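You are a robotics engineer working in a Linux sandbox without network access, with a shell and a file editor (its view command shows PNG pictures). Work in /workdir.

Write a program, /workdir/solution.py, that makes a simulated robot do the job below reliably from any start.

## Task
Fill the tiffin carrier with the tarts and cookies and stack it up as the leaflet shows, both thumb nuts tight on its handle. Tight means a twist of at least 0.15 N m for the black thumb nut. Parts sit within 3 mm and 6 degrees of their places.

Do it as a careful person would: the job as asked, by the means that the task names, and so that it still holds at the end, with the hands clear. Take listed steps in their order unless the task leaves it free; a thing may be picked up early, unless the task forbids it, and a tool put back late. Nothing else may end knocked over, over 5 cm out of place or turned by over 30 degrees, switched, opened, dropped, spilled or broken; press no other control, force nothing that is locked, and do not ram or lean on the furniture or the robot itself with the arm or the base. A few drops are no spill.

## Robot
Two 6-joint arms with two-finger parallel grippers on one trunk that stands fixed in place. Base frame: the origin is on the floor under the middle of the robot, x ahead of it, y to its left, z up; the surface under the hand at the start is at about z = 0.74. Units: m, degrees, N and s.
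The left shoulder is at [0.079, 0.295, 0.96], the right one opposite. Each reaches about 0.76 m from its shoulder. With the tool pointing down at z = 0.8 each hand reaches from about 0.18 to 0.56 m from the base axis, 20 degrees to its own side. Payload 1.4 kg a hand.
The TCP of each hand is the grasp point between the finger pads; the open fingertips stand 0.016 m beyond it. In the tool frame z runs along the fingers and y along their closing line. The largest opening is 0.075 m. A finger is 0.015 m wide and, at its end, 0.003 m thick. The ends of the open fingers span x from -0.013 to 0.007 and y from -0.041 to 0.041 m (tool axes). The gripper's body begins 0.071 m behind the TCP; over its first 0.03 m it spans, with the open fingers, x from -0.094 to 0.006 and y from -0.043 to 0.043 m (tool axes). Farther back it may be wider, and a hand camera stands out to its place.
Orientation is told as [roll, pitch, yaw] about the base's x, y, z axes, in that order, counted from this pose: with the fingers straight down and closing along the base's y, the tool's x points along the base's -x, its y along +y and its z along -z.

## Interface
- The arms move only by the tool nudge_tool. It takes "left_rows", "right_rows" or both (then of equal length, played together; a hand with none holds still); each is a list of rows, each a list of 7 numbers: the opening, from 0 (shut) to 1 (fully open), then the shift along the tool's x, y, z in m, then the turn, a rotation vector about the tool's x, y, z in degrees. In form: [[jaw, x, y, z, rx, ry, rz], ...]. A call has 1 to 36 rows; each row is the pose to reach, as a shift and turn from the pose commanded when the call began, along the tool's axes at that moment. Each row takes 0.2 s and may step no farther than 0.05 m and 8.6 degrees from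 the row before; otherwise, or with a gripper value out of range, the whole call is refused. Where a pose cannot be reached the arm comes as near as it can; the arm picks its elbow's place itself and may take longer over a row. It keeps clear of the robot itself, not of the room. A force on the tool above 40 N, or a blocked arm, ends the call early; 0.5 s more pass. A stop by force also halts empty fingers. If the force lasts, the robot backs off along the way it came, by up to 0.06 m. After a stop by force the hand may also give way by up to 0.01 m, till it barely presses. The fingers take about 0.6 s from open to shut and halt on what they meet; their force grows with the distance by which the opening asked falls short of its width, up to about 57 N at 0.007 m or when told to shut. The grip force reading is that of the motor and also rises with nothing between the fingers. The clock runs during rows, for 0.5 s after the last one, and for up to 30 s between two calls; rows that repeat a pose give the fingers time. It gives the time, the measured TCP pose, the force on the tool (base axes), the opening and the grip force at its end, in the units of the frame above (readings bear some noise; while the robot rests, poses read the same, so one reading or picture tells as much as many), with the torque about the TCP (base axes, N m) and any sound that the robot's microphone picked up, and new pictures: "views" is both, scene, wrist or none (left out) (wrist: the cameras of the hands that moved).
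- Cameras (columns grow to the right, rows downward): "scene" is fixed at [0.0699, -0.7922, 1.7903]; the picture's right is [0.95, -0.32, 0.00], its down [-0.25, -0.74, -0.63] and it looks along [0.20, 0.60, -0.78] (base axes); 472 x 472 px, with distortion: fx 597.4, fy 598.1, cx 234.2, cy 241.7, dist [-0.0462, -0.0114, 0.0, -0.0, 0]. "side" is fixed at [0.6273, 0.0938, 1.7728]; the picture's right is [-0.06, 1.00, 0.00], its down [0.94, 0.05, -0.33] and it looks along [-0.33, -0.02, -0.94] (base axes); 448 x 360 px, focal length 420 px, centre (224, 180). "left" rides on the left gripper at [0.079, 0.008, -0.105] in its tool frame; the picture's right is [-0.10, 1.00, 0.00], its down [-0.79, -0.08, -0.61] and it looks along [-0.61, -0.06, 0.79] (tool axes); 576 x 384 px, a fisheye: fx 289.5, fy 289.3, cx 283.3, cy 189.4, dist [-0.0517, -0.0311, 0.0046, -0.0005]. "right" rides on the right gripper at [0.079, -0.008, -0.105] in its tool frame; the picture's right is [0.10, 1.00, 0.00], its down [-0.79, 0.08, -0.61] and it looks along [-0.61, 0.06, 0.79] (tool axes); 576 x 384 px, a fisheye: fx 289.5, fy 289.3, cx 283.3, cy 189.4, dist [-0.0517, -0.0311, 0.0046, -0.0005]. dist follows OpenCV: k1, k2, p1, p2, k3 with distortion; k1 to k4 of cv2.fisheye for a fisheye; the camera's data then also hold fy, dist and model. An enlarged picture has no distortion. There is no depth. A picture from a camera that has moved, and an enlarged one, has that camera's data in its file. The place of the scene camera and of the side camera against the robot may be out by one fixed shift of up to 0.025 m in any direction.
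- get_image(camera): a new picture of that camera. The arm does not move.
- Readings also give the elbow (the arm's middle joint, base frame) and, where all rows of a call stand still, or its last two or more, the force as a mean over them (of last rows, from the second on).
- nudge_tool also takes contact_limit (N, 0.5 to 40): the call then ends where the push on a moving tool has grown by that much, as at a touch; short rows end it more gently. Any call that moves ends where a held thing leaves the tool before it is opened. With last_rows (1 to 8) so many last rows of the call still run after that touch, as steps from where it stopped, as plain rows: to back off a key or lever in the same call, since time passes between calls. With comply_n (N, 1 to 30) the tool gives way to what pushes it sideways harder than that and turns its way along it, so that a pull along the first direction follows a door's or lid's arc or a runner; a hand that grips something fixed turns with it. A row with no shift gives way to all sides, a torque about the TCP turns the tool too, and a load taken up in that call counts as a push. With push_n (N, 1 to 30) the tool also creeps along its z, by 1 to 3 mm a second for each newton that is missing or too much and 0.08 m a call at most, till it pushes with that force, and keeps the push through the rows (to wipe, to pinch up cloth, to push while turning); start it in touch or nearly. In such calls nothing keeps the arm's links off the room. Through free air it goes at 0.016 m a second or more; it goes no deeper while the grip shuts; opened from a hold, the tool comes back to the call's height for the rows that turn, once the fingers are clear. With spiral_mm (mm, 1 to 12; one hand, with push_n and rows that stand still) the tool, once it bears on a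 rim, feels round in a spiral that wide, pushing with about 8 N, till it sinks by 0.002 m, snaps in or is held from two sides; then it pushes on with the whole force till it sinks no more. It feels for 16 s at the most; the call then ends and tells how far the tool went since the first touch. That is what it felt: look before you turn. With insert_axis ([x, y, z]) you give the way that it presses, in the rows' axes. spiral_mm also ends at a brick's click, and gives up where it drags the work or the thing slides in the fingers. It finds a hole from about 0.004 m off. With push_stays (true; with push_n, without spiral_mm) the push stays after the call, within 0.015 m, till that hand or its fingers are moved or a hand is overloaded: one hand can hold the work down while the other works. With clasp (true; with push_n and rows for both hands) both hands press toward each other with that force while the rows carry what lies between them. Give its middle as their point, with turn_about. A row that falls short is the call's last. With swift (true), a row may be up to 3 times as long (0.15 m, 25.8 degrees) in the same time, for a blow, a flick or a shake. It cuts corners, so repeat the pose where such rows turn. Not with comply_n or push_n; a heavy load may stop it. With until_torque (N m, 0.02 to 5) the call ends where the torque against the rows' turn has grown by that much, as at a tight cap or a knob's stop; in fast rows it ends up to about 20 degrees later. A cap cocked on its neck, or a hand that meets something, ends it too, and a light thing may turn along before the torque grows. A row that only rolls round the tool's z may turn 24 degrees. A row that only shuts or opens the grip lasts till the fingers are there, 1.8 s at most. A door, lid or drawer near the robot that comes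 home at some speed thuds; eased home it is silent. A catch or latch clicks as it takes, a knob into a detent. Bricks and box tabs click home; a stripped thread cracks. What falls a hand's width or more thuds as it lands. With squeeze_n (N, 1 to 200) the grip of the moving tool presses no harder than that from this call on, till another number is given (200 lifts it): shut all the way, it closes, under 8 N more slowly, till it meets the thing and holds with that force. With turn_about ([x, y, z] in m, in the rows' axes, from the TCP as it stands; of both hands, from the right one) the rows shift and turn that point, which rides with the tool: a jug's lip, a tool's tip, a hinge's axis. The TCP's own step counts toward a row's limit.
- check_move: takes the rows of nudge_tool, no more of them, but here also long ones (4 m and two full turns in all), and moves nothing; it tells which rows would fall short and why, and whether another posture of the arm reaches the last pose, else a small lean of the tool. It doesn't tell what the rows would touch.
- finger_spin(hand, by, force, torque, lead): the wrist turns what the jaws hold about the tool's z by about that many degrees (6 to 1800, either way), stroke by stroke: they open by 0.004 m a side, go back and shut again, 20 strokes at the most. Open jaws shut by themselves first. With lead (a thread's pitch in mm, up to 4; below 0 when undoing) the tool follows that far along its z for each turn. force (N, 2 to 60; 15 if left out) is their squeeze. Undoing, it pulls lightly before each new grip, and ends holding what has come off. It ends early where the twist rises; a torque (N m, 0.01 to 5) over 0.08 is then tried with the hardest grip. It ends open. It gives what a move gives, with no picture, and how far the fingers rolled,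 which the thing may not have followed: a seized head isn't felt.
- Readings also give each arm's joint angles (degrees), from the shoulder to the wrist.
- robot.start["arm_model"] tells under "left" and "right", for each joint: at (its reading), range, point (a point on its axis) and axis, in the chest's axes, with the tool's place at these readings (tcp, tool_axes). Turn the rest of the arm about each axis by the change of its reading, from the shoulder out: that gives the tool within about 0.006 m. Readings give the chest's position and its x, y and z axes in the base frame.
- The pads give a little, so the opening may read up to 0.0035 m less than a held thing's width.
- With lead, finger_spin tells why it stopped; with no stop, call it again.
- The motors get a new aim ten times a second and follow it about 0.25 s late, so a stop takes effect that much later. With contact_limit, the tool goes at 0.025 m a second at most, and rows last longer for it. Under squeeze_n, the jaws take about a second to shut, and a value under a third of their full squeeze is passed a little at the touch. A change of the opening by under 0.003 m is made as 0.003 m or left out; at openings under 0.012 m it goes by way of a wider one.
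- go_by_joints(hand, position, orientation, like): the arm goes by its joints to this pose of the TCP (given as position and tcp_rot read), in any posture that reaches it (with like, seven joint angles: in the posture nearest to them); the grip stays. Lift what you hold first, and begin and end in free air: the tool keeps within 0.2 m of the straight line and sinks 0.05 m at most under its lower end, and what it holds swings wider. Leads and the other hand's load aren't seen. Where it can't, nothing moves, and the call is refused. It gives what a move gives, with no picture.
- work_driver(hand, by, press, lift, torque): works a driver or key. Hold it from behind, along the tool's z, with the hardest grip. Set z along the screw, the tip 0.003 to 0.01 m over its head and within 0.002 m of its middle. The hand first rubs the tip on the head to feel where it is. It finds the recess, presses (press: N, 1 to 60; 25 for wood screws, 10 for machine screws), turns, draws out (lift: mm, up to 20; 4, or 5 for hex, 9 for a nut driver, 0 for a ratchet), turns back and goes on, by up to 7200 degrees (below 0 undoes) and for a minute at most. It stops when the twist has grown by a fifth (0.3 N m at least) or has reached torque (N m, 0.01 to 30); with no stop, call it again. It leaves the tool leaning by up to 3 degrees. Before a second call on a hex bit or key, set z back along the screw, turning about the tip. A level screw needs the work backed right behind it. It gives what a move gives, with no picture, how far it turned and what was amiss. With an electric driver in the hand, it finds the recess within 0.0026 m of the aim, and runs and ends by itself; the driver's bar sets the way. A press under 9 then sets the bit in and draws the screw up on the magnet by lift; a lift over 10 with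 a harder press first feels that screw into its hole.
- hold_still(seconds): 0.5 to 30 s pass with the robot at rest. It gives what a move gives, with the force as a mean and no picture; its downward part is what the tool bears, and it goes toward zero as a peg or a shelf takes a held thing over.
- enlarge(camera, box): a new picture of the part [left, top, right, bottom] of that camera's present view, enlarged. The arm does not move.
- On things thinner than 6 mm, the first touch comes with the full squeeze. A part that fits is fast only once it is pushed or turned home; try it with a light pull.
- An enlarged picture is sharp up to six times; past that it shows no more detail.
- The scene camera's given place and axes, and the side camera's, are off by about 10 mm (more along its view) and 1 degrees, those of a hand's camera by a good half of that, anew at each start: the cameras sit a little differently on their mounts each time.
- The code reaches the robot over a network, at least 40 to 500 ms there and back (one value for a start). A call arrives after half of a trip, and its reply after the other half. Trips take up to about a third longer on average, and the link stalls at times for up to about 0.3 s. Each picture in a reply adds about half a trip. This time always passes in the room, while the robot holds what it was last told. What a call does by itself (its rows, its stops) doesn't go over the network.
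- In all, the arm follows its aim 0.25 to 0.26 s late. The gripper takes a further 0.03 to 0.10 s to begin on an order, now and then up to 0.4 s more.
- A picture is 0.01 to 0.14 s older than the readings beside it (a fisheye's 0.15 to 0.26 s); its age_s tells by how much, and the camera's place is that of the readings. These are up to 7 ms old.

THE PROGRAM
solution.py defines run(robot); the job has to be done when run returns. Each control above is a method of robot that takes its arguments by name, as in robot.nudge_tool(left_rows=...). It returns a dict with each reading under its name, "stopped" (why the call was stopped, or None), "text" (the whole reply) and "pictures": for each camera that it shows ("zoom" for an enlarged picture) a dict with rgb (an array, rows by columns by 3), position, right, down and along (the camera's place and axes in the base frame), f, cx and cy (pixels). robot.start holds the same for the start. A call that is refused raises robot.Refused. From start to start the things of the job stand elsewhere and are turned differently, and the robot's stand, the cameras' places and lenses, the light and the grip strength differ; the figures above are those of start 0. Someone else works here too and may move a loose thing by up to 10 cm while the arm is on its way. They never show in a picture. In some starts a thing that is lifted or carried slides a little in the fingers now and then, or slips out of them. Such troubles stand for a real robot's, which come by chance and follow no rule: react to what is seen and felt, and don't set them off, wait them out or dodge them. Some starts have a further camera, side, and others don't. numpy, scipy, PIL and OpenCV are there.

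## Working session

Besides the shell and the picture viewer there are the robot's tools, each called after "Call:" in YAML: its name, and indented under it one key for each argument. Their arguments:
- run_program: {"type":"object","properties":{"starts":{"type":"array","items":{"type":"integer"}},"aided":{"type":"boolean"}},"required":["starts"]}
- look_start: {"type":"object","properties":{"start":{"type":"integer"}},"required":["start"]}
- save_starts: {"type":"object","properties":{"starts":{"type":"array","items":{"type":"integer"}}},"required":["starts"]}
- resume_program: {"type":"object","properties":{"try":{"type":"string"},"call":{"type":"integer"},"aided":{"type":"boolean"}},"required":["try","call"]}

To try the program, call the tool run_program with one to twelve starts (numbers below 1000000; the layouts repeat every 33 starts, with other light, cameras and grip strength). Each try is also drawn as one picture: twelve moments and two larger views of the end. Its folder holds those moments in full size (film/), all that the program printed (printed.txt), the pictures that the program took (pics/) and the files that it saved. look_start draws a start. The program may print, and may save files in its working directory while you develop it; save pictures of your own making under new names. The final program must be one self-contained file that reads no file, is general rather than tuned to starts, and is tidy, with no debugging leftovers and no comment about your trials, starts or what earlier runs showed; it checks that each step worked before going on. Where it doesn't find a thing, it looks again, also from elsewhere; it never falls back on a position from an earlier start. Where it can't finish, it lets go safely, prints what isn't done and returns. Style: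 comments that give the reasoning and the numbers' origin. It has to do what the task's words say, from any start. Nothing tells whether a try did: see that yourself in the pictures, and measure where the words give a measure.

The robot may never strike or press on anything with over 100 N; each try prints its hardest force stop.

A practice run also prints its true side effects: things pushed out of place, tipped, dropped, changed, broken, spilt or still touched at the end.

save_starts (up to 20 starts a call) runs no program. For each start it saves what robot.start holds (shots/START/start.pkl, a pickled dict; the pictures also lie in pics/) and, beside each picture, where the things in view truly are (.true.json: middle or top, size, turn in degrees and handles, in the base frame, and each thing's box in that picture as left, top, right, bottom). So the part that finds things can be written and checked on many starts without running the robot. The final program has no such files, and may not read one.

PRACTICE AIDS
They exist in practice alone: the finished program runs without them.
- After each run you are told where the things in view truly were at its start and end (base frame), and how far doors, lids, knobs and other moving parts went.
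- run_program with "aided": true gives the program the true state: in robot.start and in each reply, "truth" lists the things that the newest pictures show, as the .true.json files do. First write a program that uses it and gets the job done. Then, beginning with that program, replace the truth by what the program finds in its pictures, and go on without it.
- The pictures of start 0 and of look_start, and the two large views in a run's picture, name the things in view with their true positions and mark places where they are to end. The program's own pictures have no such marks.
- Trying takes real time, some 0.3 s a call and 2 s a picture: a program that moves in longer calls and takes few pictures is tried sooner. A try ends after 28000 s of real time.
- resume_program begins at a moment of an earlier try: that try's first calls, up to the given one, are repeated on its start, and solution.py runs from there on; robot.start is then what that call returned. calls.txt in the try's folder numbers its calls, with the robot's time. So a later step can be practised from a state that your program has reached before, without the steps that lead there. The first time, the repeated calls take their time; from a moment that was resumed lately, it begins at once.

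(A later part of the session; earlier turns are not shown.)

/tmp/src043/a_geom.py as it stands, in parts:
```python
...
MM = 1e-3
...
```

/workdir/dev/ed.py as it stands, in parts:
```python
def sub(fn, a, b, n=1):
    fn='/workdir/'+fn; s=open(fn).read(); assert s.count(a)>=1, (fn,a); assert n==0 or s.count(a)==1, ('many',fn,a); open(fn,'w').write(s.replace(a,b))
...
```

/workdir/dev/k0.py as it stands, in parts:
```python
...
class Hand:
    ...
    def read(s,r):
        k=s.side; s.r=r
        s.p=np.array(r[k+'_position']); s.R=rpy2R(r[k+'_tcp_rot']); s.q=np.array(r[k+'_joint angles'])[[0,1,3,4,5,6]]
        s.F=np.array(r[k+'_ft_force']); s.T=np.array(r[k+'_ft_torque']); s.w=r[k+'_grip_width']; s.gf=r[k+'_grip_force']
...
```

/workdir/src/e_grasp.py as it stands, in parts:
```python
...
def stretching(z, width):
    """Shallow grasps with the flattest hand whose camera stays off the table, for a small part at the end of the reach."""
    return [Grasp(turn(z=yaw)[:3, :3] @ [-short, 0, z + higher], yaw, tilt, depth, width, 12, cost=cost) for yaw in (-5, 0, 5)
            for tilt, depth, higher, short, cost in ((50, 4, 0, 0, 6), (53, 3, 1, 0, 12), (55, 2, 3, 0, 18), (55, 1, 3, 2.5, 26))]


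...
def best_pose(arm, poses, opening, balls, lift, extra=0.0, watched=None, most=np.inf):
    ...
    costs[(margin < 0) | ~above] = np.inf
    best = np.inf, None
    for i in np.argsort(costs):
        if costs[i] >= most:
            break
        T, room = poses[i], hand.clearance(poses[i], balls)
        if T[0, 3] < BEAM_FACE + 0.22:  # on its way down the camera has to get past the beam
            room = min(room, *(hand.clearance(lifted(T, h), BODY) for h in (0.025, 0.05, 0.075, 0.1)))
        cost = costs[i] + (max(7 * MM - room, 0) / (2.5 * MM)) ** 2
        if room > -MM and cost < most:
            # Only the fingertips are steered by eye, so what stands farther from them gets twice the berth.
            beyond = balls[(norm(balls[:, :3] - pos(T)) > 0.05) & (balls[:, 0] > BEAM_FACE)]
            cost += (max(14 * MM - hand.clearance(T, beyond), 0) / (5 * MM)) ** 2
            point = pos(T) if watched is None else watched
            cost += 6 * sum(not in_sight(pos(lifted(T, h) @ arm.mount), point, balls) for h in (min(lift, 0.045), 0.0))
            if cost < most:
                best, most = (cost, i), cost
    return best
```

```bash
cd /workdir; python - <<'EOF'
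exec(open('/workdir/dev/ed.py').read())
sub('src/e_grasp.py', '''            for tilt, depth, higher, short, cost in ((50, 4, 0, 0, 6), (53, 3, 1, 0, 12), (55, 2, 3, 0, 18), (55, 1, 3, 2.5, 26))]''',
'''            for tilt, depth, higher, short, cost in ((50, 4, 0, 0, 6), (53, 3, 1, 0, 12), (55, 2, 3, 0, 18), (55, 1, 3, 2.5, 26),
                                                     (55, 1, 3, 5, 38))]''')
sub('src/e_grasp.py', '''        cost = costs[i] + (max(7 * MM - room, 0) / (2.5 * MM)) ** 2
        if room > -MM and cost < most:''', '''        cost = costs[i] + (max(7 * MM - room, 0) / (2.5 * MM)) ** 2 + 40 * (room < -MM)  # grazing is the last resort
        if room > -3 * MM and cost < most:''')
EOF
export OMP_NUM_THREADS=1; timeout 500 python dev/plan.py 27 | cut -c1-700; ./build.sh dev/hook0.py dev/hook1.py dev/x15.py
```

```text
27 [532. 139.] [420. 136.]   haL>:4 baL>:12 grLt0e83:2 piLt20e95:8 piLt20e87:8 piLt-0e78:12 piLt-0e83:12 yeLt10e94:1 chLt32e105:10 chLt20e115:6 chRt20e51:6 chL>:9 chLt26e82:7 piLt40e115:8 caRt20e45:6 caRt42e69:15 caLt32e106:7 caR>:114(706,11 yaw 25 tilt 55) caLt20e111:6 liLt20e95:1 haLt20e89:1 nuRt20e47:1 nuLt37e112:13 stroke [105.0, 105.0] aw 34->10 yaw 90 47s
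```

Call:
run_program:
  starts: [101,102,103,104,107,110,111,116,122,125,126,131]
  aided: true

```text
start 101: the program ran to its end; ended at 3426 s after 1570 calls; force stops 0; side effects: none; picture: runs/047_start101/film.png
truly, at the start (base frame, m): tiffin carrier base middle [0.513, 0.078, 0.803], turned -93.0 degrees; green tiffin tier middle [0.398, 0.409, 0.755], turned 164.0 degrees; baked pineapple tart middle [0.37, -0.093, 0.759], turned 106.0 degrees; baked pineapple tart middle [0.325, -0.262, 0.751], turned -168.0 degrees; baked pineapple tart middle [0.458, -0.258, 0.751], turned -142.0 degrees; baked pineapple tart middle [0.364, -0.214, 0.754], turned -164.0 degrees; yellow tiffin tier middle [0.399, 0.249, 0.755], turned 6.0 degrees; chocolate tart middle [0.69, -0.148, 0.751], turned -55.0 degrees; chocolate tart middle [0.628, -0.116, 0.751], turned 47.0 degrees; chocolate tart middle [0.543, -0.107, 0.759], turned -97.0 degrees; chocolate tart middle [0.286, 0.049, 0.751], turned -175.0 degrees; pink tiffin tier middle [0.581, 0.407, 0.755], turned 176.0 degrees; cashew cookie middle [0.32, 0.132, 0.751], turned -152.0 degrees; cashew cookie middle [0.657, -0.057, 0.751], turned -40.0 degrees; cashew cookie middle [0.345, 0.044, 0.751], turned 90.0 degrees; cashew cookie middle [0.48, -0.188, 0.759], turned 2.0 degrees
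truly, at the end (base frame, m): tiffin carrier base middle [0.401, 0.11, 0.803], turned -89.0 degrees; green tiffin tier middle [0.401, 0.111, 0.763], turned 91.0 degrees; baked pineapple tart middle [0.423, 0.089, 0.763], turned 104.0 degrees; baked pineapple tart middle [0.38, 0.134, 0.763], turned -48.0 degrees; baked pineapple tart middle [0.423, 0.134, 0.763], turned -80.0 degrees; baked pineapple tart middle [0.379, 0.088, 0.763], turned 81.0 degrees; yellow tiffin tier middle [0.401, 0.11, 0.793], turned 91.0 degrees; chocolate tart middle [0.379, 0.132, 0.793], turned -6.0 degrees; chocolate tart middle [0.424, 0.134, 0.793], turned 104.0 degrees; chocolate tart middle [0.422, 0.09, 0.793], turned -52.0 degrees; chocolate tart middle [0.38, 0.089, 0.793], turned 155.0 degrees; pink tiffin tier middle [0.4, 0.11, 0.823], turned 91.0 degrees; cashew cookie middle [0.377, 0.133, 0.822], turned -1.0 degrees; cashew cookie middle [0.421, 0.133, 0.822], turned -38.0 degrees; cashew cookie middle [0.378, 0.088, 0.822], turned -75.0 degrees; cashew cookie middle [0.421, 0.089, 0.822], turned -9.0 degrees
1067 Setback with putting on the nuts: the nut would not go onto the rods.
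1570 The carrier is filled and stacked, and both nuts are tight.

start 102: the program ran to its end; ended at 4588 s after 2105 calls; force stops 0; side effects: none; picture: runs/047_start102/film.png
truly, at the start (base frame, m): tiffin carrier base middle [0.586, -0.012, 0.803], turned -92.0 degrees; green tiffin tier middle [0.441, 0.324, 0.755], turned 137.0 degrees; baked pineapple tart middle [0.626, -0.179, 0.759], turned -56.0 degrees; baked pineapple tart middle [0.732, -0.275, 0.751], turned -134.0 degrees; baked pineapple tart middle [0.545, -0.158, 0.759], turned 61.0 degrees; baked pineapple tart middle [0.492, -0.209, 0.759], turned 17.0 degrees; yellow tiffin tier middle [0.445, 0.15, 0.755], turned 0.0 degrees; chocolate tart middle [0.375, -0.022, 0.751], turned 178.0 degrees; chocolate tart middle [0.387, -0.076, 0.751], turned 69.0 degrees; chocolate tart middle [0.359, -0.148, 0.751], turned 90.0 degrees; chocolate tart middle [0.368, -0.268, 0.751], turned 71.0 degrees; pink tiffin tier middle [0.73, 0.326, 0.755], turned -19.0 degrees; cashew cookie middle [0.415, -0.184, 0.759], turned 93.0 degrees; cashew cookie middle [0.467, -0.3, 0.759], turned -94.0 degrees; cashew cookie middle [0.691, -0.192, 0.751], turned -67.0 degrees; cashew cookie middle [0.56, -0.229, 0.759], turned -90.0 degrees
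truly, at the end (base frame, m): tiffin carrier base middle [0.471, 0.001, 0.803], turned -69.0 degrees; green tiffin tier middle [0.472, 0.001, 0.763], turned 111.0 degrees; baked pineapple tart middle [0.485, 0.031, 0.763], turned 9.0 degrees; baked pineapple tart middle [0.5, -0.011, 0.763], turned -172.0 degrees; baked pineapple tart middle [0.458, -0.028, 0.763], turned 67.0 degrees; baked pineapple tart middle [0.441, 0.013, 0.763], turned 37.0 degrees; yellow tiffin tier middle [0.471, 0.0, 0.793], turned -69.0 degrees; chocolate tart middle [0.46, -0.026, 0.793], turned 157.0 degrees; chocolate tart middle [0.442, 0.013, 0.793], turned 105.0 degrees; chocolate tart middle [0.499, -0.012, 0.793], turned 114.0 degrees; chocolate tart middle [0.483, 0.029, 0.793], turned 139.0 degrees; pink tiffin tier middle [0.466, -0.004, 0.823], turned 15.0 degrees; cashew cookie middle [0.492, -0.018, 0.822], turned 69.0 degrees; cashew cookie middle [0.438, 0.012, 0.822], turned 76.0 degrees; cashew cookie middle [0.481, 0.023, 0.822], turned -56.0 degrees; cashew cookie middle [0.449, -0.029, 0.822], turned -115.0 degrees
870 Setback with the four cashew pastries: the carrier is not at its place.
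986 Setback with the four cashew pastries: the carrier is not at its place.
1060 Setback with the four cashew pastries: the carrier is not at its place.
1165 Setback with the four cashew pastries: the carrier is not at its place.
1427 Setback with the four cashew pastries: the cashew could not be taken.
2105 The carrier is filled and stacked, and both nuts are tight.

start 103: the program ran to its end; ended at 2950 s after 1388 calls; force stops 0; side effects: none; picture: runs/047_start103/film.png
truly, at the start (base frame, m): tiffin carrier base middle [0.54, 0.1, 0.803], turned -90.0 degrees; green tiffin tier middle [0.419, 0.481, 0.755], turned -8.0 degrees; baked pineapple tart middle [0.364, 0.091, 0.751], turned 52.0 degrees; baked pineapple tart middle [0.666, 0.021, 0.751], turned -104.0 degrees; baked pineapple tart middle [0.632, -0.069, 0.751], turned 170.0 degrees; baked pineapple tart middle [0.628, 0.076, 0.751], turned -133.0 degrees; yellow tiffin tier middle [0.387, 0.268, 0.755], turned -2.0 degrees; chocolate tart middle [0.295, -0.149, 0.751], turned 34.0 degrees; chocolate tart middle [0.349, -0.292, 0.751], turned -80.0 degrees; chocolate tart middle [0.386, -0.212, 0.756], turned -87.0 degrees; chocolate tart middle [0.544, -0.027, 0.759], turned -173.0 degrees; pink tiffin tier middle [0.636, 0.413, 0.755], turned 27.0 degrees; cashew cookie middle [0.326, -0.088, 0.755], turned 148.0 degrees; cashew cookie middle [0.347, 0.03, 0.751], turned 120.0 degrees; cashew cookie middle [0.638, -0.196, 0.751], turned -170.0 degrees; cashew cookie middle [0.431, -0.035, 0.759], turned -29.0 degrees
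truly, at the end (base frame, m): tiffin carrier base middle [0.464, 0.078, 0.803], turned -94.0 degrees; green tiffin tier middle [0.464, 0.078, 0.763], turned -93.0 degrees; baked pineapple tart middle [0.441, 0.057, 0.763], turned 165.0 degrees; baked pineapple tart middle [0.487, 0.098, 0.763], turned -20.0 degrees; baked pineapple tart middle [0.442, 0.102, 0.763], turned -117.0 degrees; baked pineapple tart middle [0.484, 0.054, 0.763], turned 179.0 degrees; yellow tiffin tier middle [0.465, 0.078, 0.793], turned 86.0 degrees; chocolate tart middle [0.444, 0.102, 0.793], turned 76.0 degrees; chocolate tart middle [0.441, 0.057, 0.793], turned -53.0 degrees; chocolate tart middle [0.487, 0.054, 0.793], turned 141.0 degrees; pink tiffin tier middle [0.464, 0.078, 0.823], turned -94.0 degrees; cashew cookie middle [0.44, 0.059, 0.822], turned -79.0 degrees; cashew cookie middle [0.484, 0.056, 0.822], turned 115.0 degrees; cashew cookie middle [0.488, 0.099, 0.822], turned -100.0 degrees; cashew cookie middle [0.443, 0.101, 0.822], turned 12.0 degrees; blue tiffin lid middle [0.464, 0.078, 0.852], turned -93.0 degrees
1388 The carrier is filled and stacked, and both nuts are tight.

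start 104: the program ran to its end; ended at 3536 s after 1641 calls; force stops 0; side effects: tiffin pineapple0 broken; tiffin chocolate0 broken; picture: runs/047_start104/film.png
truly, at the start (base frame, m): tiffin carrier base middle [0.487, 0.109, 0.803], turned -5.0 degrees; green tiffin tier middle [0.326, 0.447, 0.755], turned -16.0 degrees; baked pineapple tart middle [0.332, 0.077, 0.751], turned -40.0 degrees; baked pineapple tart middle [0.593, -0.095, 0.751], turned 42.0 degrees; baked pineapple tart middle [0.25, -0.019, 0.751], turned -24.0 degrees; baked pineapple tart middle [0.313, 0.125, 0.751], turned -72.0 degrees; yellow tiffin tier middle [0.326, 0.299, 0.755], turned 0.0 degrees; chocolate tart middle [0.291, -0.107, 0.755], turned -39.0 degrees; chocolate tart middle [0.529, 0.212, 0.751], turned 21.0 degrees; chocolate tart middle [0.586, 0.213, 0.751], turned 160.0 degrees; chocolate tart middle [0.326, -0.053, 0.759], turned -130.0 degrees; pink tiffin tier middle [0.628, 0.478, 0.755], turned 76.0 degrees; cashew cookie middle [0.269, 0.074, 0.751], turned 176.0 degrees; cashew cookie middle [0.637, 0.026, 0.751], turned 118.0 degrees; cashew cookie middle [0.4, -0.154, 0.755], turned -85.0 degrees; cashew cookie middle [0.445, -0.044, 0.759], turned -137.0 degrees
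truly, at the end (base frame, m): tiffin carrier base middle [0.413, 0.132, 0.803], turned 67.0 degrees; green tiffin tier middle [0.413, 0.132, 0.763], turned -113.0 degrees; baked pineapple tart middle [0.443, 0.144, 0.763], turned 66.0 degrees; baked pineapple tart middle [0.383, 0.12, 0.763], turned 51.0 degrees; baked pineapple tart middle [0.423, 0.104, 0.763], turned 176.0 degrees; yellow tiffin tier middle [0.413, 0.132, 0.793], turned -113.0 degrees; chocolate tart middle [0.424, 0.103, 0.793], turned 2.0 degrees; chocolate tart middle [0.385, 0.12, 0.793], turned 46.0 degrees; chocolate tart middle [0.403, 0.16, 0.793], turned 132.0 degrees; pink tiffin tier middle [0.413, 0.132, 0.823], turned 67.0 degrees; cashew cookie middle [0.425, 0.102, 0.823], turned 172.0 degrees; cashew cookie middle [0.441, 0.142, 0.823], turned 155.0 degrees; cashew cookie middle [0.384, 0.12, 0.823], turned -33.0 degrees; cashew cookie middle [0.402, 0.16, 0.823], turned -116.0 degrees; blue tiffin lid middle [0.413, 0.132, 0.852], turned -113.0 degrees; tiffin handle middle [0.413, 0.132, 0.875], turned -113.0 degrees
1229 Setback with putting on the nuts: the nut did not stay on its rod.
1291 Setback with putting on the nuts: no hand can bring the nut to its place.
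1352 Setback with putting on the nuts: no hand can bring the nut to its place.
1406 Setback with putting on the nuts: no hand can bring the nut to its place.
1468 Setback with putting on the nuts: no hand can bring the nut to its place.
1527 Setback with putting on the nuts: no hand can bring the nut to its place.
1577 Setback with putting on the nuts: no hand can bring the nut to its place.
1640 Setback with putting on the nuts: no hand can bring the nut to its place.
1641 Not done: putting on the nuts, tightening the nuts.

start 107: the program ran to its end; ended at 3908 s after 1577 calls; force stops 0; side effects: none; picture: runs/047_start107/film.png
truly, at the start (base frame, m): tiffin carrier base middle [0.538, 0.045, 0.803], turned -89.0 degrees; green tiffin tier middle [0.377, 0.369, 0.755], turned 102.0 degrees; baked pineapple tart middle [0.615, -0.118, 0.751], turned 146.0 degrees; baked pineapple tart middle [0.681, -0.017, 0.751], turned 148.0 degrees; baked pineapple tart middle [0.674, -0.195, 0.751], turned 91.0 degrees; baked pineapple tart middle [0.406, -0.308, 0.751], turned -45.0 degrees; yellow tiffin tier middle [0.395, 0.2, 0.755], turned 0.0 degrees; chocolate tart middle [0.368, 0.01, 0.751], turned -14.0 degrees; chocolate tart middle [0.497, -0.167, 0.759], turned 24.0 degrees; chocolate tart middle [0.629, 0.01, 0.751], turned 179.0 degrees; chocolate tart middle [0.368, -0.154, 0.759], turned 140.0 degrees; pink tiffin tier middle [0.593, 0.353, 0.755], turned 2.0 degrees; cashew cookie middle [0.308, -0.022, 0.751], turned 21.0 degrees; cashew cookie middle [0.482, -0.076, 0.759], turned -91.0 degrees; cashew cookie middle [0.335, -0.298, 0.751], turned -54.0 degrees; cashew cookie middle [0.299, -0.142, 0.751], turned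 -144.0 degrees
truly, at the end (base frame, m): tiffin carrier base middle [0.47, 0.044, 0.803], turned -88.0 degrees; green tiffin tier middle [0.469, 0.044, 0.763], turned 92.0 degrees; baked pineapple tart middle [0.445, 0.02, 0.763], turned 148.0 degrees; baked pineapple tart middle [0.492, 0.023, 0.763], turned 165.0 degrees; baked pineapple tart middle [0.491, 0.066, 0.763], turned 151.0 degrees; baked pineapple tart middle [0.447, 0.064, 0.763], turned 93.0 degrees; yellow tiffin tier middle [0.47, 0.044, 0.793], turned 92.0 degrees; chocolate tart middle [0.448, 0.022, 0.793], turned 19.0 degrees; chocolate tart middle [0.446, 0.065, 0.793], turned -48.0 degrees; chocolate tart middle [0.491, 0.024, 0.793], turned -179.0 degrees; pink tiffin tier middle [0.469, 0.044, 0.823], turned -88.0 degrees; cashew cookie middle [0.491, 0.023, 0.822], turned -68.0 degrees; cashew cookie middle [0.449, 0.021, 0.822], turned -34.0 degrees; blue tiffin lid middle [0.47, 0.044, 0.852], turned -88.0 degrees; tiffin handle middle [0.47, 0.044, 0.875], turned 92.0 degrees; black thumb nut middle [0.467, 0.11, 0.861], turned -1.0 degrees
915 Setback with the lid: the lid is not at its place.
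1577 The carrier is filled and stacked, and both nuts are tight.

start 110: the program ran to its end; ended at 4017 s after 1703 calls; force stops 0; side effects: none; picture: runs/047_start110/film.png
truly, at the start (base frame, m): tiffin carrier base middle [0.44, -0.05, 0.803], turned -90.0 degrees; green tiffin tier middle [0.281, 0.258, 0.755], turned -169.0 degrees; baked pineapple tart middle [0.559, -0.194, 0.751], turned -159.0 degrees; baked pineapple tart middle [0.215, -0.115, 0.751], turned 94.0 degrees; baked pineapple tart middle [0.365, -0.405, 0.751], turned -75.0 degrees; baked pineapple tart middle [0.566, -0.074, 0.751], turned -14.0 degrees; yellow tiffin tier middle [0.305, 0.114, 0.755], turned -4.0 degrees; chocolate tart middle [0.386, -0.185, 0.759], turned 69.0 degrees; chocolate tart middle [0.5, -0.17, 0.755], turned 72.0 degrees; chocolate tart middle [0.324, -0.122, 0.751], turned 28.0 degrees; chocolate tart middle [0.55, -0.263, 0.751], turned -96.0 degrees; pink tiffin tier middle [0.479, 0.262, 0.755], turned -5.0 degrees; cashew cookie middle [0.22, -0.198, 0.751], turned 121.0 degrees; cashew cookie middle [0.202, -0.282, 0.751], turned -113.0 degrees; cashew cookie middle [0.243, -0.399, 0.751], turned 89.0 degrees; cashew cookie middle [0.298, -0.396, 0.751], turned 81.0 degrees
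truly, at the end (base frame, m): tiffin carrier base middle [0.439, -0.047, 0.803], turned -93.0 degrees; green tiffin tier middle [0.44, -0.047, 0.763], turned -94.0 degrees; baked pineapple tart middle [0.463, -0.026, 0.763], turned -133.0 degrees; baked pineapple tart middle [0.415, -0.068, 0.763], turned 90.0 degrees; baked pineapple tart middle [0.418, -0.025, 0.763], turned 86.0 degrees; yellow tiffin tier middle [0.439, -0.047, 0.793], turned -93.0 degrees; chocolate tart middle [0.46, -0.07, 0.793], turned 50.0 degrees; chocolate tart middle [0.463, -0.025, 0.793], turned 112.0 degrees; chocolate tart middle [0.424, -0.018, 0.793], turned -47.0 degrees; chocolate tart middle [0.369, 0.028, 0.751], turned -78.0 degrees; pink tiffin tier middle [0.502, 0.163, 0.77], turned 5.0 degrees; cashew cookie middle [0.464, -0.027, 0.814], turned 26.0 degrees; cashew cookie middle [0.367, 0.085, 0.751], turned 89.0 degrees; cashew cookie middle [0.416, -0.067, 0.793], turned -173.0 degrees; cashew cookie middle [0.441, -0.009, 0.809], turned -88.0 degrees; blue tiffin lid middle [0.504, 0.113, 0.754], turned -2.0 degrees
124 Setback with the four pineapple pastries: the pineapple is not at its place.
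578 Setback with the pink tier: the pink slipped in the fingers.
634 Setback with the pink tier: the pink is not at its place.
690 Setback with the pink tier: the pink is not at its place.
727 Setback with the pink tier: the pink does not sit in its place.
784 Setback with the pink tier: the pink is not at its place.
840 Setback with the pink tier: the pink is not at its place.
901 Setback with the four cashew pastries: the fingers did not close on the cashew.
1009 Setback with the four cashew pastries: the right hand fell short of its goal.
1086 Setback with the four cashew pastries: the fingers did not close on the cashew.
1149 Setback with the four cashew pastries: the fingers did not close on the cashew.
1203 Setback with the four cashew pastries: no hand can bring the cashew to its place.
1574 Setback with the four cashew pastries: the left hand fell short of its goal.
1637 Setback with the four cashew pastries: the fingers did not close on the cashew.
1699 Setback with the four cashew pastries: the cashew slipped in the fingers.
1703 Not done: the four cashew pastries, the lid, the handle, putting on the nuts, tightening the nuts.

start 111: the program ran to its end; ended at 5755 s after 2860 calls; force stops 0; side effects: none; picture: runs/047_start111/film.png
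truly, at the start (base frame, m): tiffin carrier base middle [0.604, 0.088, 0.803], turned 160.0 degrees; green tiffin tier middle [0.408, 0.401, 0.755], turned 84.0 degrees; baked pineapple tart middle [0.377, 0.107, 0.751], turned 11.0 degrees; baked pineapple tart middle [0.418, -0.107, 0.759], turned -12.0 degrees; baked pineapple tart middle [0.419, 0.035, 0.751], turned 73.0 degrees; baked pineapple tart middle [0.666, -0.03, 0.751], turned 163.0 degrees; yellow tiffin tier middle [0.391, 0.219, 0.755], turned -6.0 degrees; chocolate tart middle [0.368, -0.042, 0.759], turned 47.0 degrees; chocolate tart middle [0.471, -0.13, 0.759], turned -105.0 degrees; chocolate tart middle [0.476, 0.082, 0.751], turned 167.0 degrees; chocolate tart middle [0.678, -0.084, 0.751], turned -119.0 degrees; pink tiffin tier middle [0.617, 0.447, 0.755], turned -90.0 degrees; cashew cookie middle [0.386, -0.247, 0.751], turned -179.0 degrees; cashew cookie middle [0.447, -0.274, 0.751], turned -24.0 degrees; cashew cookie middle [0.306, -0.111, 0.751], turned -3.0 degrees; cashew cookie middle [0.655, -0.148, 0.751], turned -11.0 degrees
truly, at the end (base frame, m): tiffin carrier base middle [0.576, 0.09, 0.803], turned 92.0 degrees; green tiffin tier middle [0.576, 0.09, 0.763], turned 92.0 degrees; baked pineapple tart middle [0.555, 0.067, 0.763], turned 53.0 degrees; baked pineapple tart middle [0.598, 0.113, 0.763], turned 48.0 degrees; baked pineapple tart middle [0.554, 0.112, 0.763], turned 107.0 degrees; baked pineapple tart middle [0.6, 0.069, 0.763], turned 178.0 degrees; yellow tiffin tier middle [0.577, 0.09, 0.793], turned 92.0 degrees; chocolate tart middle [0.599, 0.113, 0.793], turned 142.0 degrees; chocolate tart middle [0.599, 0.069, 0.793], turned -103.0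 degrees; chocolate tart middle [0.555, 0.111, 0.793], turned -151.0 degrees; chocolate tart middle [0.557, 0.066, 0.793], turned -32.0 degrees; pink tiffin tier middle [0.576, 0.09, 0.823], turned -88.0 degrees; cashew cookie middle [0.556, 0.068, 0.823], turned -162.0 degrees; cashew cookie middle [0.596, 0.112, 0.823], turned 99.0 degrees; cashew cookie middle [0.554, 0.111, 0.823], turned 27.0 degrees; cashew cookie middle [0.599, 0.069, 0.823], turned 29.0 degrees
271 Setback with the four pineapple pastries: the carrier is not at its place.
414 Setback with the four pineapple pastries: the pineapple slipped in the fingers.
937 Setback with the four cashew pastries: the right hand fell short of its goal.
1430 Setback with putting on the nuts: the nut would not go onto the rods.
1614 Setback with putting on the nuts: the nut would not go onto the rods.
1802 Setback with putting on the nuts: the nut would not go onto the rods.
2012 Setback with putting on the nuts: the nut would not go onto the rods.
2216 Setback with putting on the nuts: the nut would not go onto the rods.
2431 Setback with putting on the nuts: the nut would not go onto the rods.
2631 Setback with putting on the nuts: the nut would not go onto the rods.
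2848 Setback with putting on the nuts: the nut would not go onto the rods.
2860 Not done: putting on the nuts, tightening the nuts.

start 116: the program ran to its end; ended at 4769 s after 1921 calls; force stops 0; side effects: tiffin pineapple1 broken; picture: runs/047_start116/film.png
truly, at the start (base frame, m): tiffin carrier base middle [0.537, -0.046, 0.803], turned -91.0 degrees; green tiffin tier middle [0.422, 0.25, 0.755], turned 9.0 degrees; baked pineapple tart middle [0.705, -0.087, 0.751], turned 130.0 degrees; baked pineapple tart middle [0.566, -0.358, 0.754], turned -141.0 degrees; baked pineapple tart middle [0.294, -0.367, 0.751], turned 69.0 degrees; baked pineapple tart middle [0.36, -0.085, 0.751], turned 83.0 degrees; yellow tiffin tier middle [0.403, 0.11, 0.755], turned 0.0 degrees; chocolate tart middle [0.31, -0.107, 0.751], turned -8.0 degrees; chocolate tart middle [0.471, -0.396, 0.751], turned 120.0 degrees; chocolate tart middle [0.542, -0.175, 0.759], turned 126.0 degrees; chocolate tart middle [0.42, -0.337, 0.759], turned 64.0 degrees; pink tiffin tier middle [0.737, 0.18, 0.755], turned -74.0 degrees; cashew cookie middle [0.311, -0.164, 0.751], turned 46.0 degrees; cashew cookie middle [0.479, -0.158, 0.756], turned 111.0 degrees; cashew cookie middle [0.699, -0.184, 0.751], turned 61.0 degrees; cashew cookie middle [0.368, -0.138, 0.751], turned 126.0 degrees
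truly, at the end (base frame, m): tiffin carrier base middle [0.439, -0.036, 0.803], turned -68.0 degrees; green tiffin tier middle [0.439, -0.036, 0.763], turned 112.0 degrees; baked pineapple tart middle [0.451, -0.006, 0.763], turned -179.0 degrees; baked pineapple tart middle [0.425, -0.067, 0.763], turned -132.0 degrees; baked pineapple tart middle [0.408, -0.023, 0.763], turned 118.0 degrees; baked pineapple tart middle [0.467, -0.047, 0.763], turned 29.0 degrees; yellow tiffin tier middle [0.438, -0.036, 0.793], turned 111.0 degrees; chocolate tart middle [0.467, -0.049, 0.793], turned 14.0 degrees; chocolate tart middle [0.452, -0.006, 0.793], turned -145.0 degrees; chocolate tart middle [0.427, -0.063, 0.793], turned 177.0 degrees; chocolate tart middle [0.41, -0.024, 0.793], turned 41.0 degrees; pink tiffin tier middle [0.439, -0.036, 0.823], turned -69.0 degrees; cashew cookie middle [0.452, -0.006, 0.823], turned 66.0 degrees; cashew cookie middle [0.411, -0.024, 0.823], turned 40.0 degrees; cashew cookie middle [0.427, -0.066, 0.823], turned 77.0 degrees; cashew cookie middle [0.467, -0.049, 0.823], turned 148.0 degrees
357 Setback with the four pineapple pastries: the fingers did not close on the pineapple.
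424 Setback with the four pineapple pastries: the pineapple is no longer in the hand.
488 Setback with the four pineapple pastries: the left hand fell short of its goal.
547 Setback with the four pineapple pastries: the pineapple is no longer in the hand.
607 Setback with the four pineapple pastries: the left hand fell short of its goal.
665 Setback with the four pineapple pastries: the right hand fell short of its goal.
1111 Setback with the pink tier: the pink would not go onto the rods.
1589 Setback with putting on the nuts: the fingers did not close on the nut.
1640 Setback with putting on the nuts: no hand can bring the nut to its place.
1689 Setback with putting on the nuts: no hand can bring the nut to its place.
1732 Setback with putting on the nuts: no hand can bring the nut to its place.
1780 Setback with putting on the nuts: no hand can bring the nut to its place.
1829 Setback with putting on the nuts: no hand can bring the nut to its place.
1871 Setback with putting on the nuts: no hand can bring the nut to its place.
1920 Setback with putting on the nuts: no hand can bring the nut to its place.
1921 Not done: putting on the nuts, tightening the nuts.

start 122: the program ran to its end; ended at 2880 s after 1362 calls; force stops 0; side effects: none; picture: runs/047_start122/film.png
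truly, at the start (base frame, m): tiffin carrier base middle [0.622, 0.138, 0.803], turned -75.0 degrees; green tiffin tier middle [0.395, 0.539, 0.755], turned -50.0 degrees; baked pineapple tart middle [0.628, -0.012, 0.751], turned -102.0 degrees; baked pineapple tart middle [0.535, -0.142, 0.759], turned 168.0 degrees; baked pineapple tart middle [0.674, -0.164, 0.751], turned 68.0 degrees; baked pineapple tart middle [0.319, 0.009, 0.751], turned -4.0 degrees; yellow tiffin tier middle [0.41, 0.33, 0.755], turned 101.0 degrees; chocolate tart middle [0.424, -0.065, 0.759], turned -151.0 degrees; chocolate tart middle [0.394, 0.191, 0.751], turned 150.0 degrees; chocolate tart middle [0.543, 0.007, 0.759], turned -90.0 degrees; chocolate tart middle [0.668, -0.095, 0.751], turned -130.0 degrees; pink tiffin tier middle [0.615, 0.456, 0.755], turned -11.0 degrees; cashew cookie middle [0.431, -0.13, 0.759], turned 154.0 degrees; cashew cookie middle [0.476, -0.04, 0.759], turned -176.0 degrees; cashew cookie middle [0.375, -0.223, 0.751], turned 48.0 degrees; cashew cookie middle [0.432, -0.191, 0.751], turned 100.0 degrees
truly, at the end (base frame, m): tiffin carrier base middle [0.355, 0.126, 0.803], turned -90.0 degrees; green tiffin tier middle [0.355, 0.127, 0.763], turned -90.0 degrees; baked pineapple tart middle [0.377, 0.105, 0.763], turned -118.0 degrees; baked pineapple tart middle [0.332, 0.103, 0.763], turned 93.0 degrees; baked pineapple tart middle [0.333, 0.149, 0.763], turned 172.0 degrees; baked pineapple tart middle [0.377, 0.148, 0.763], turned 70.0 degrees; yellow tiffin tier middle [0.355, 0.126, 0.793], turned 90.0 degrees; chocolate tart middle [0.378, 0.148, 0.793], turned -105.0 degrees; chocolate tart middle [0.335, 0.148, 0.793], turned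 60.0 degrees; chocolate tart middle [0.378, 0.103, 0.793], turned -93.0 degrees; chocolate tart middle [0.334, 0.104, 0.793], turned 170.0 degrees; pink tiffin tier middle [0.355, 0.126, 0.823], turned -90.0 degrees; cashew cookie middle [0.334, 0.148, 0.822], turned -71.0 degrees; cashew cookie middle [0.377, 0.103, 0.822], turned 156.0 degrees; cashew cookie middle [0.376, 0.148, 0.822], turned 78.0 degrees; cashew cookie middle [0.334, 0.103, 0.822], turned 131.0 degrees
746 Setback with the lid: the lid slipped in the fingers.
808 Setback with the lid: the lid slipped in the fingers.
1362 The carrier is filled and stacked, and both nuts are tight.

start 125: the program ran to its end; ended at 3107 s after 1347 calls; force stops 0; side effects: none; picture: runs/047_start125/film.png
truly, at the start (base frame, m): tiffin carrier base middle [0.559, 0.1, 0.803], turned -21.0 degrees; green tiffin tier middle [0.329, 0.453, 0.755], turned 86.0 degrees; baked pineapple tart middle [0.42, -0.007, 0.756], turned 148.0 degrees; baked pineapple tart middle [0.489, -0.062, 0.759], turned 106.0 degrees; baked pineapple tart middle [0.393, -0.189, 0.759], turned 120.0 degrees; baked pineapple tart middle [0.269, 0.031, 0.751], turned 31.0 degrees; yellow tiffin tier middle [0.324, 0.232, 0.755], turned 12.0 degrees; chocolate tart middle [0.547, -0.026, 0.755], turned 44.0 degrees; chocolate tart middle [0.26, -0.145, 0.751], turned -119.0 degrees; chocolate tart middle [0.61, -0.013, 0.751], turned -111.0 degrees; chocolate tart middle [0.275, -0.025, 0.751], turned -28.0 degrees; pink tiffin tier middle [0.509, 0.436, 0.755], turned -95.0 degrees; cashew cookie middle [0.609, -0.181, 0.751], turned 49.0 degrees; cashew cookie middle [0.411, -0.283, 0.751], turned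 94.0 degrees; cashew cookie middle [0.27, -0.246, 0.751], turned -87.0 degrees; cashew cookie middle [0.635, -0.102, 0.751], turned 72.0 degrees
truly, at the end (base frame, m): tiffin carrier base middle [0.359, 0.078, 0.803], turned -82.0 degrees; green tiffin tier middle [0.359, 0.078, 0.763], turned 98.0 degrees; baked pineapple tart middle [0.377, 0.103, 0.763], turned 134.0 degrees; baked pineapple tart middle [0.34, 0.052, 0.763], turned 171.0 degrees; baked pineapple tart middle [0.384, 0.058, 0.763], turned -95.0 degrees; yellow tiffin tier middle [0.359, 0.078, 0.793], turned 98.0 degrees; chocolate tart middle [0.383, 0.059, 0.793], turned 96.0 degrees; chocolate tart middle [0.34, 0.053, 0.793], turned -134.0 degrees; chocolate tart middle [0.377, 0.103, 0.793], turned -91.0 degrees; chocolate tart middle [0.336, 0.095, 0.793], turned 10.0 degrees; pink tiffin tier middle [0.358, 0.078, 0.823], turned -82.0 degrees; cashew cookie middle [0.377, 0.103, 0.822], turned 101.0 degrees; cashew cookie middle [0.34, 0.053, 0.822], turned -119.0 degrees; cashew cookie middle [0.383, 0.059, 0.822], turned 17.0 degrees; blue tiffin lid middle [0.359, 0.077, 0.852], turned -82.0 degrees; tiffin handle middle [0.359, 0.077, 0.875], turned 98.0 degrees
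239 Setback with the four pineapple pastries: the pineapple is not at its place.
540 Setback with the pink tier: the pink slipped in the fingers.
862 Setback with the handle: the handle slipped in the fingers.
1347 The carrier is filled and stacked, and both nuts are tight.

start 126: the program ran to its end; ended at 2735 s after 1231 calls; force stops 1, the hardest at 40 N; side effects: none; picture: runs/047_start126/film.png
truly, at the start (base frame, m): tiffin carrier base middle [0.531, 0.14, 0.803], turned -95.0 degrees; green tiffin tier middle [0.392, 0.451, 0.755], turned -4.0 degrees; baked pineapple tart middle [0.36, -0.06, 0.759], turned 87.0 degrees; baked pineapple tart middle [0.504, 0.008, 0.759], turned 130.0 degrees; baked pineapple tart middle [0.332, 0.101, 0.751], turned 119.0 degrees; baked pineapple tart middle [0.457, -0.057, 0.759], turned 144.0 degrees; yellow tiffin tier middle [0.367, 0.299, 0.755], turned 3.0 degrees; chocolate tart middle [0.316, 0.026, 0.751], turned 42.0 degrees; chocolate tart middle [0.308, -0.166, 0.751], turned 87.0 degrees; chocolate tart middle [0.644, 0.215, 0.751], turned 108.0 degrees; chocolate tart middle [0.695, 0.149, 0.751], turned -119.0 degrees; pink tiffin tier middle [0.648, 0.518, 0.755], turned 180.0 degrees; cashew cookie middle [0.442, -0.222, 0.751], turned -69.0 degrees; cashew cookie middle [0.632, 0.009, 0.751], turned -81.0 degrees; cashew cookie middle [0.705, 0.014, 0.751], turned 17.0 degrees; cashew cookie middle [0.322, -0.228, 0.751], turned -124.0 degrees
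truly, at the end (base frame, m): tiffin carrier base middle [0.421, 0.122, 0.803], turned -95.0 degrees; green tiffin tier middle [0.421, 0.122, 0.763], turned -95.0 degrees; baked pineapple tart middle [0.402, 0.147, 0.763], turned 141.0 degrees; baked pineapple tart middle [0.396, 0.102, 0.763], turned -56.0 degrees; baked pineapple tart middle [0.445, 0.143, 0.763], turned -146.0 degrees; yellow tiffin tier middle [0.422, 0.122, 0.793], turned 85.0 degrees; chocolate tart middle [0.441, 0.098, 0.793], turned 51.0 degrees; chocolate tart middle [0.398, 0.102, 0.793], turned 68.0 degrees; chocolate tart middle [0.446, 0.143, 0.793], turned -52.0 degrees; chocolate tart middle [0.401, 0.147, 0.793], turned -138.0 degrees; pink tiffin tier middle [0.422, 0.122, 0.823], turned 85.0 degrees; cashew cookie middle [0.397, 0.101, 0.823], turned -58.0 degrees; cashew cookie middle [0.442, 0.098, 0.823], turned -101.0 degrees; cashew cookie middle [0.705, 0.014, 0.751], turned 17.0 degrees; cashew cookie middle [0.322, -0.228, 0.751], turned -124.0 degrees; blue tiffin lid middle [0.572, 0.324, 0.754], turned 12.0 degrees
337 Setback with the four chocolate pastries: the chocolate slipped in the fingers.
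600 Setback with the four chocolate pastries: the fingers did not close on the chocolate.
837 Setback with the four cashew pastries: the cashew is not at its place.
888 Setback with the four cashew pastries: no hand can bring the cashew to its place.
938 Setback with the four cashew pastries: no hand can bring the cashew to its place.
981 Setback with the four cashew pastries: no hand can bring the cashew to its place.
1031 Setback with the four cashew pastries: no hand can bring the cashew to its place.
1120 Setback with the four cashew pastries: no hand can bring the cashew to its place.
1179 Setback with the four cashew pastries: the left hand fell short of its goal.
1229 Setback with the four cashew pastries: no hand can bring the cashew to its place.
1231 Not done: the four cashew pastries, the lid, the handle, putting on the nuts, tightening the nuts.

start 131: the program crashed; ended at 1042 s after 512 calls; force stops 0; side effects: none; picture: runs/047_start131/film.png
truly, at the start (base frame, m): tiffin carrier base middle [0.462, -0.057, 0.803], turned -8.0 degrees; green tiffin tier middle [0.283, 0.338, 0.755], turned -180.0 degrees; baked pineapple tart middle [0.242, 0.011, 0.751], turned 106.0 degrees; baked pineapple tart middle [0.363, -0.316, 0.759], turned -4.0 degrees; baked pineapple tart middle [0.57, -0.158, 0.751], turned -101.0 degrees; baked pineapple tart middle [0.269, -0.097, 0.751], turned -142.0 degrees; yellow tiffin tier middle [0.287, 0.164, 0.755], turned -138.0 degrees; chocolate tart middle [0.508, -0.223, 0.751], turned 134.0 degrees; chocolate tart middle [0.217, -0.34, 0.751], turned -10.0 degrees; chocolate tart middle [0.185, -0.059, 0.751], turned -159.0 degrees; chocolate tart middle [0.328, -0.245, 0.759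], turned -29.0 degrees; pink tiffin tier middle [0.552, 0.281, 0.755], turned -19.0 degrees; cashew cookie middle [0.439, -0.325, 0.759], turned -104.0 degrees; cashew cookie middle [0.194, -0.18, 0.751], turned 39.0 degrees; cashew cookie middle [0.274, -0.39, 0.751], turned 122.0 degrees; cashew cookie middle [0.516, -0.295, 0.751], turned 40.0 degrees
truly, at the end (base frame, m): tiffin carrier base middle [0.427, -0.035, 0.803], turned -89.0 degrees; green tiffin tier middle [0.427, -0.035, 0.763], turned 91.0 degrees; baked pineapple tart middle [0.405, -0.014, 0.763], turned -89.0 degrees; baked pineapple tart middle [0.45, -0.011, 0.763], turned -71.0 degrees; baked pineapple tart middle [0.449, -0.056, 0.763], turned -110.0 degrees; yellow tiffin tier middle [0.427, -0.034, 0.793], turned -89.0 degrees; chocolate tart middle [0.449, -0.011, 0.793], turned -180.0 degrees; chocolate tart middle [0.406, -0.057, 0.793], turned 123.0 degrees; chocolate tart middle [0.185, -0.059, 0.751], turned -159.0 degrees; chocolate tart middle [0.449, -0.056, 0.793], turned -73.0 degrees; pink tiffin tier middle [0.552, 0.281, 0.755], turned -19.0 degrees; cashew cookie middle [0.439, -0.325, 0.759], turned -104.0 degrees; cashew cookie middle [0.194, -0.18, 0.751], turned 39.0 degrees; cashew cookie middle [0.274, -0.39, 0.751], turned 122.0 degrees; cashew cookie middle [0.516, -0.295, 0.751], turned 40.0 degrees; blue tiffin lid middle [0.475, 0.112, 0.754], turned 0.0 degrees
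233 Setback with the four pineapple pastries: the pineapple slipped in the fingers.
Traceback (most recent call last):
  File "solution.py", line 2420, in run
    job.do(troubles)
    ~~~~~~^^^^^^^^^^
  File "solution.py", line 2264, in do
    work()
    ~~~~^^
  File "solution.py", line 1979, in fill
    return self.put_in(name)
           ~~~~~~~~~~~^^^^^^
  File "solution.py", line 2379, in g
    t0 = time.time(); r = f(s, *a, **k); CUR['dt'] = time.time() - t0
                          ~^^^^^^^^^^^^
  File "solution.py", line 2379, in g
    t0 = time.time(); r = f(s, *a, **k); CUR['dt'] = time.time() - t0
                          ~^^^^^^^^^^^^
  File "solution.py", line 1928, in put_in
    arm, place = self.fetch(name, free, height)
                 ~~~~~~~~~~^^^^^^^^^^^^^^^^^^^^
  File "solution.py", line 1818, in fetch
    if self.pick(thing, move):
       ~~~~~~~~~^^^^^^^^^^^^^
  File "solution.py", line 2379, in g
    t0 = time.time(); r = f(s, *a, **k); CUR['dt'] = time.time() - t0
                          ~^^^^^^^^^^^^
  File "solution.py", line 1715, in pick
    self.inspect(arm, thing)
    ~~~~~~~~~~~~^^^^^^^^^^^^
  File "solution.py", line 1693, in inspect
    found.append(examine(thing, view, self.neighbours(thing, view)))
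                 ~~~~~~~^^^^^^^^^^^^^^^^^^^^^^^^^^^^^^^^^^^^^^^^^^^
  File "solution.py", line 2371, in examine
    t0 = time.time(); r = _examine(thing, view, others); overlay(view, [r[0]], '%04d' % N())
                          ~~~~~~~~^^^^^^^^^^^^^^^^^^^^^
  File "solution.py", line 1374, in examine
    score, best = max(fits, key=lambda f: f[0])
                  ~~~^^^^^^^^^^^^^^^^^^^^^^^^^^
ValueError: max() iterable argument is empty
```

```bash
cd /workdir; ls; ls src dev; wc -l src/*; ls runs | tail -15
```

```text
build.sh
dev
pics
runs
shots
solution.py
src
start0
dev:
b8.pkl
bumps.py
c0.py
e1.py
e2.py
ed.py
ex.py
f.pkl
f0.py
g0.py
hook0.py
hook0_old.py
hook1.py
k0.py
off.py
p.sh
plan.py
plot.py
r0.py
s0.py
sh.py
sv.py
t1.py
t2.py
top.py
v.py
v0.py
x1.py
x10.py
x11.py
x12.py
x13.py
x14.py
x15.py
x16.py
x17.py
x18.py
x19.py
x2.py
x20.py
x21.py
x22.py
x3.py
x30.py
x4.py
x5.py
x6.py
x6a.py
x7.py
x8.py
x9.py

src:
a_geom.py
b_shapes.py
c_view.py
d_arm.py
e_grasp.py
f_find.py
g_room.py
h_plan.py
i_hand.py
j_job.py
k_nuts.py
l_run.py
   124 src/a_geom.py
   215 src/b_shapes.py
   245 src/c_view.py
   229 src/d_arm.py
   112 src/e_grasp.py
   450 src/f_find.py
   155 src/g_room.py
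    98 src/h_plan.py
   194 src/i_hand.py
   161 src/j_job.py
   216 src/k_nuts.py
    88 src/l_run.py
  2287 total
044_start68
045_start68
046_start68
047_start101
047_start102
047_start103
047_start104
047_start107
047_start110
047_start111
047_start116
047_start122
047_start125
047_start126
047_start131
```

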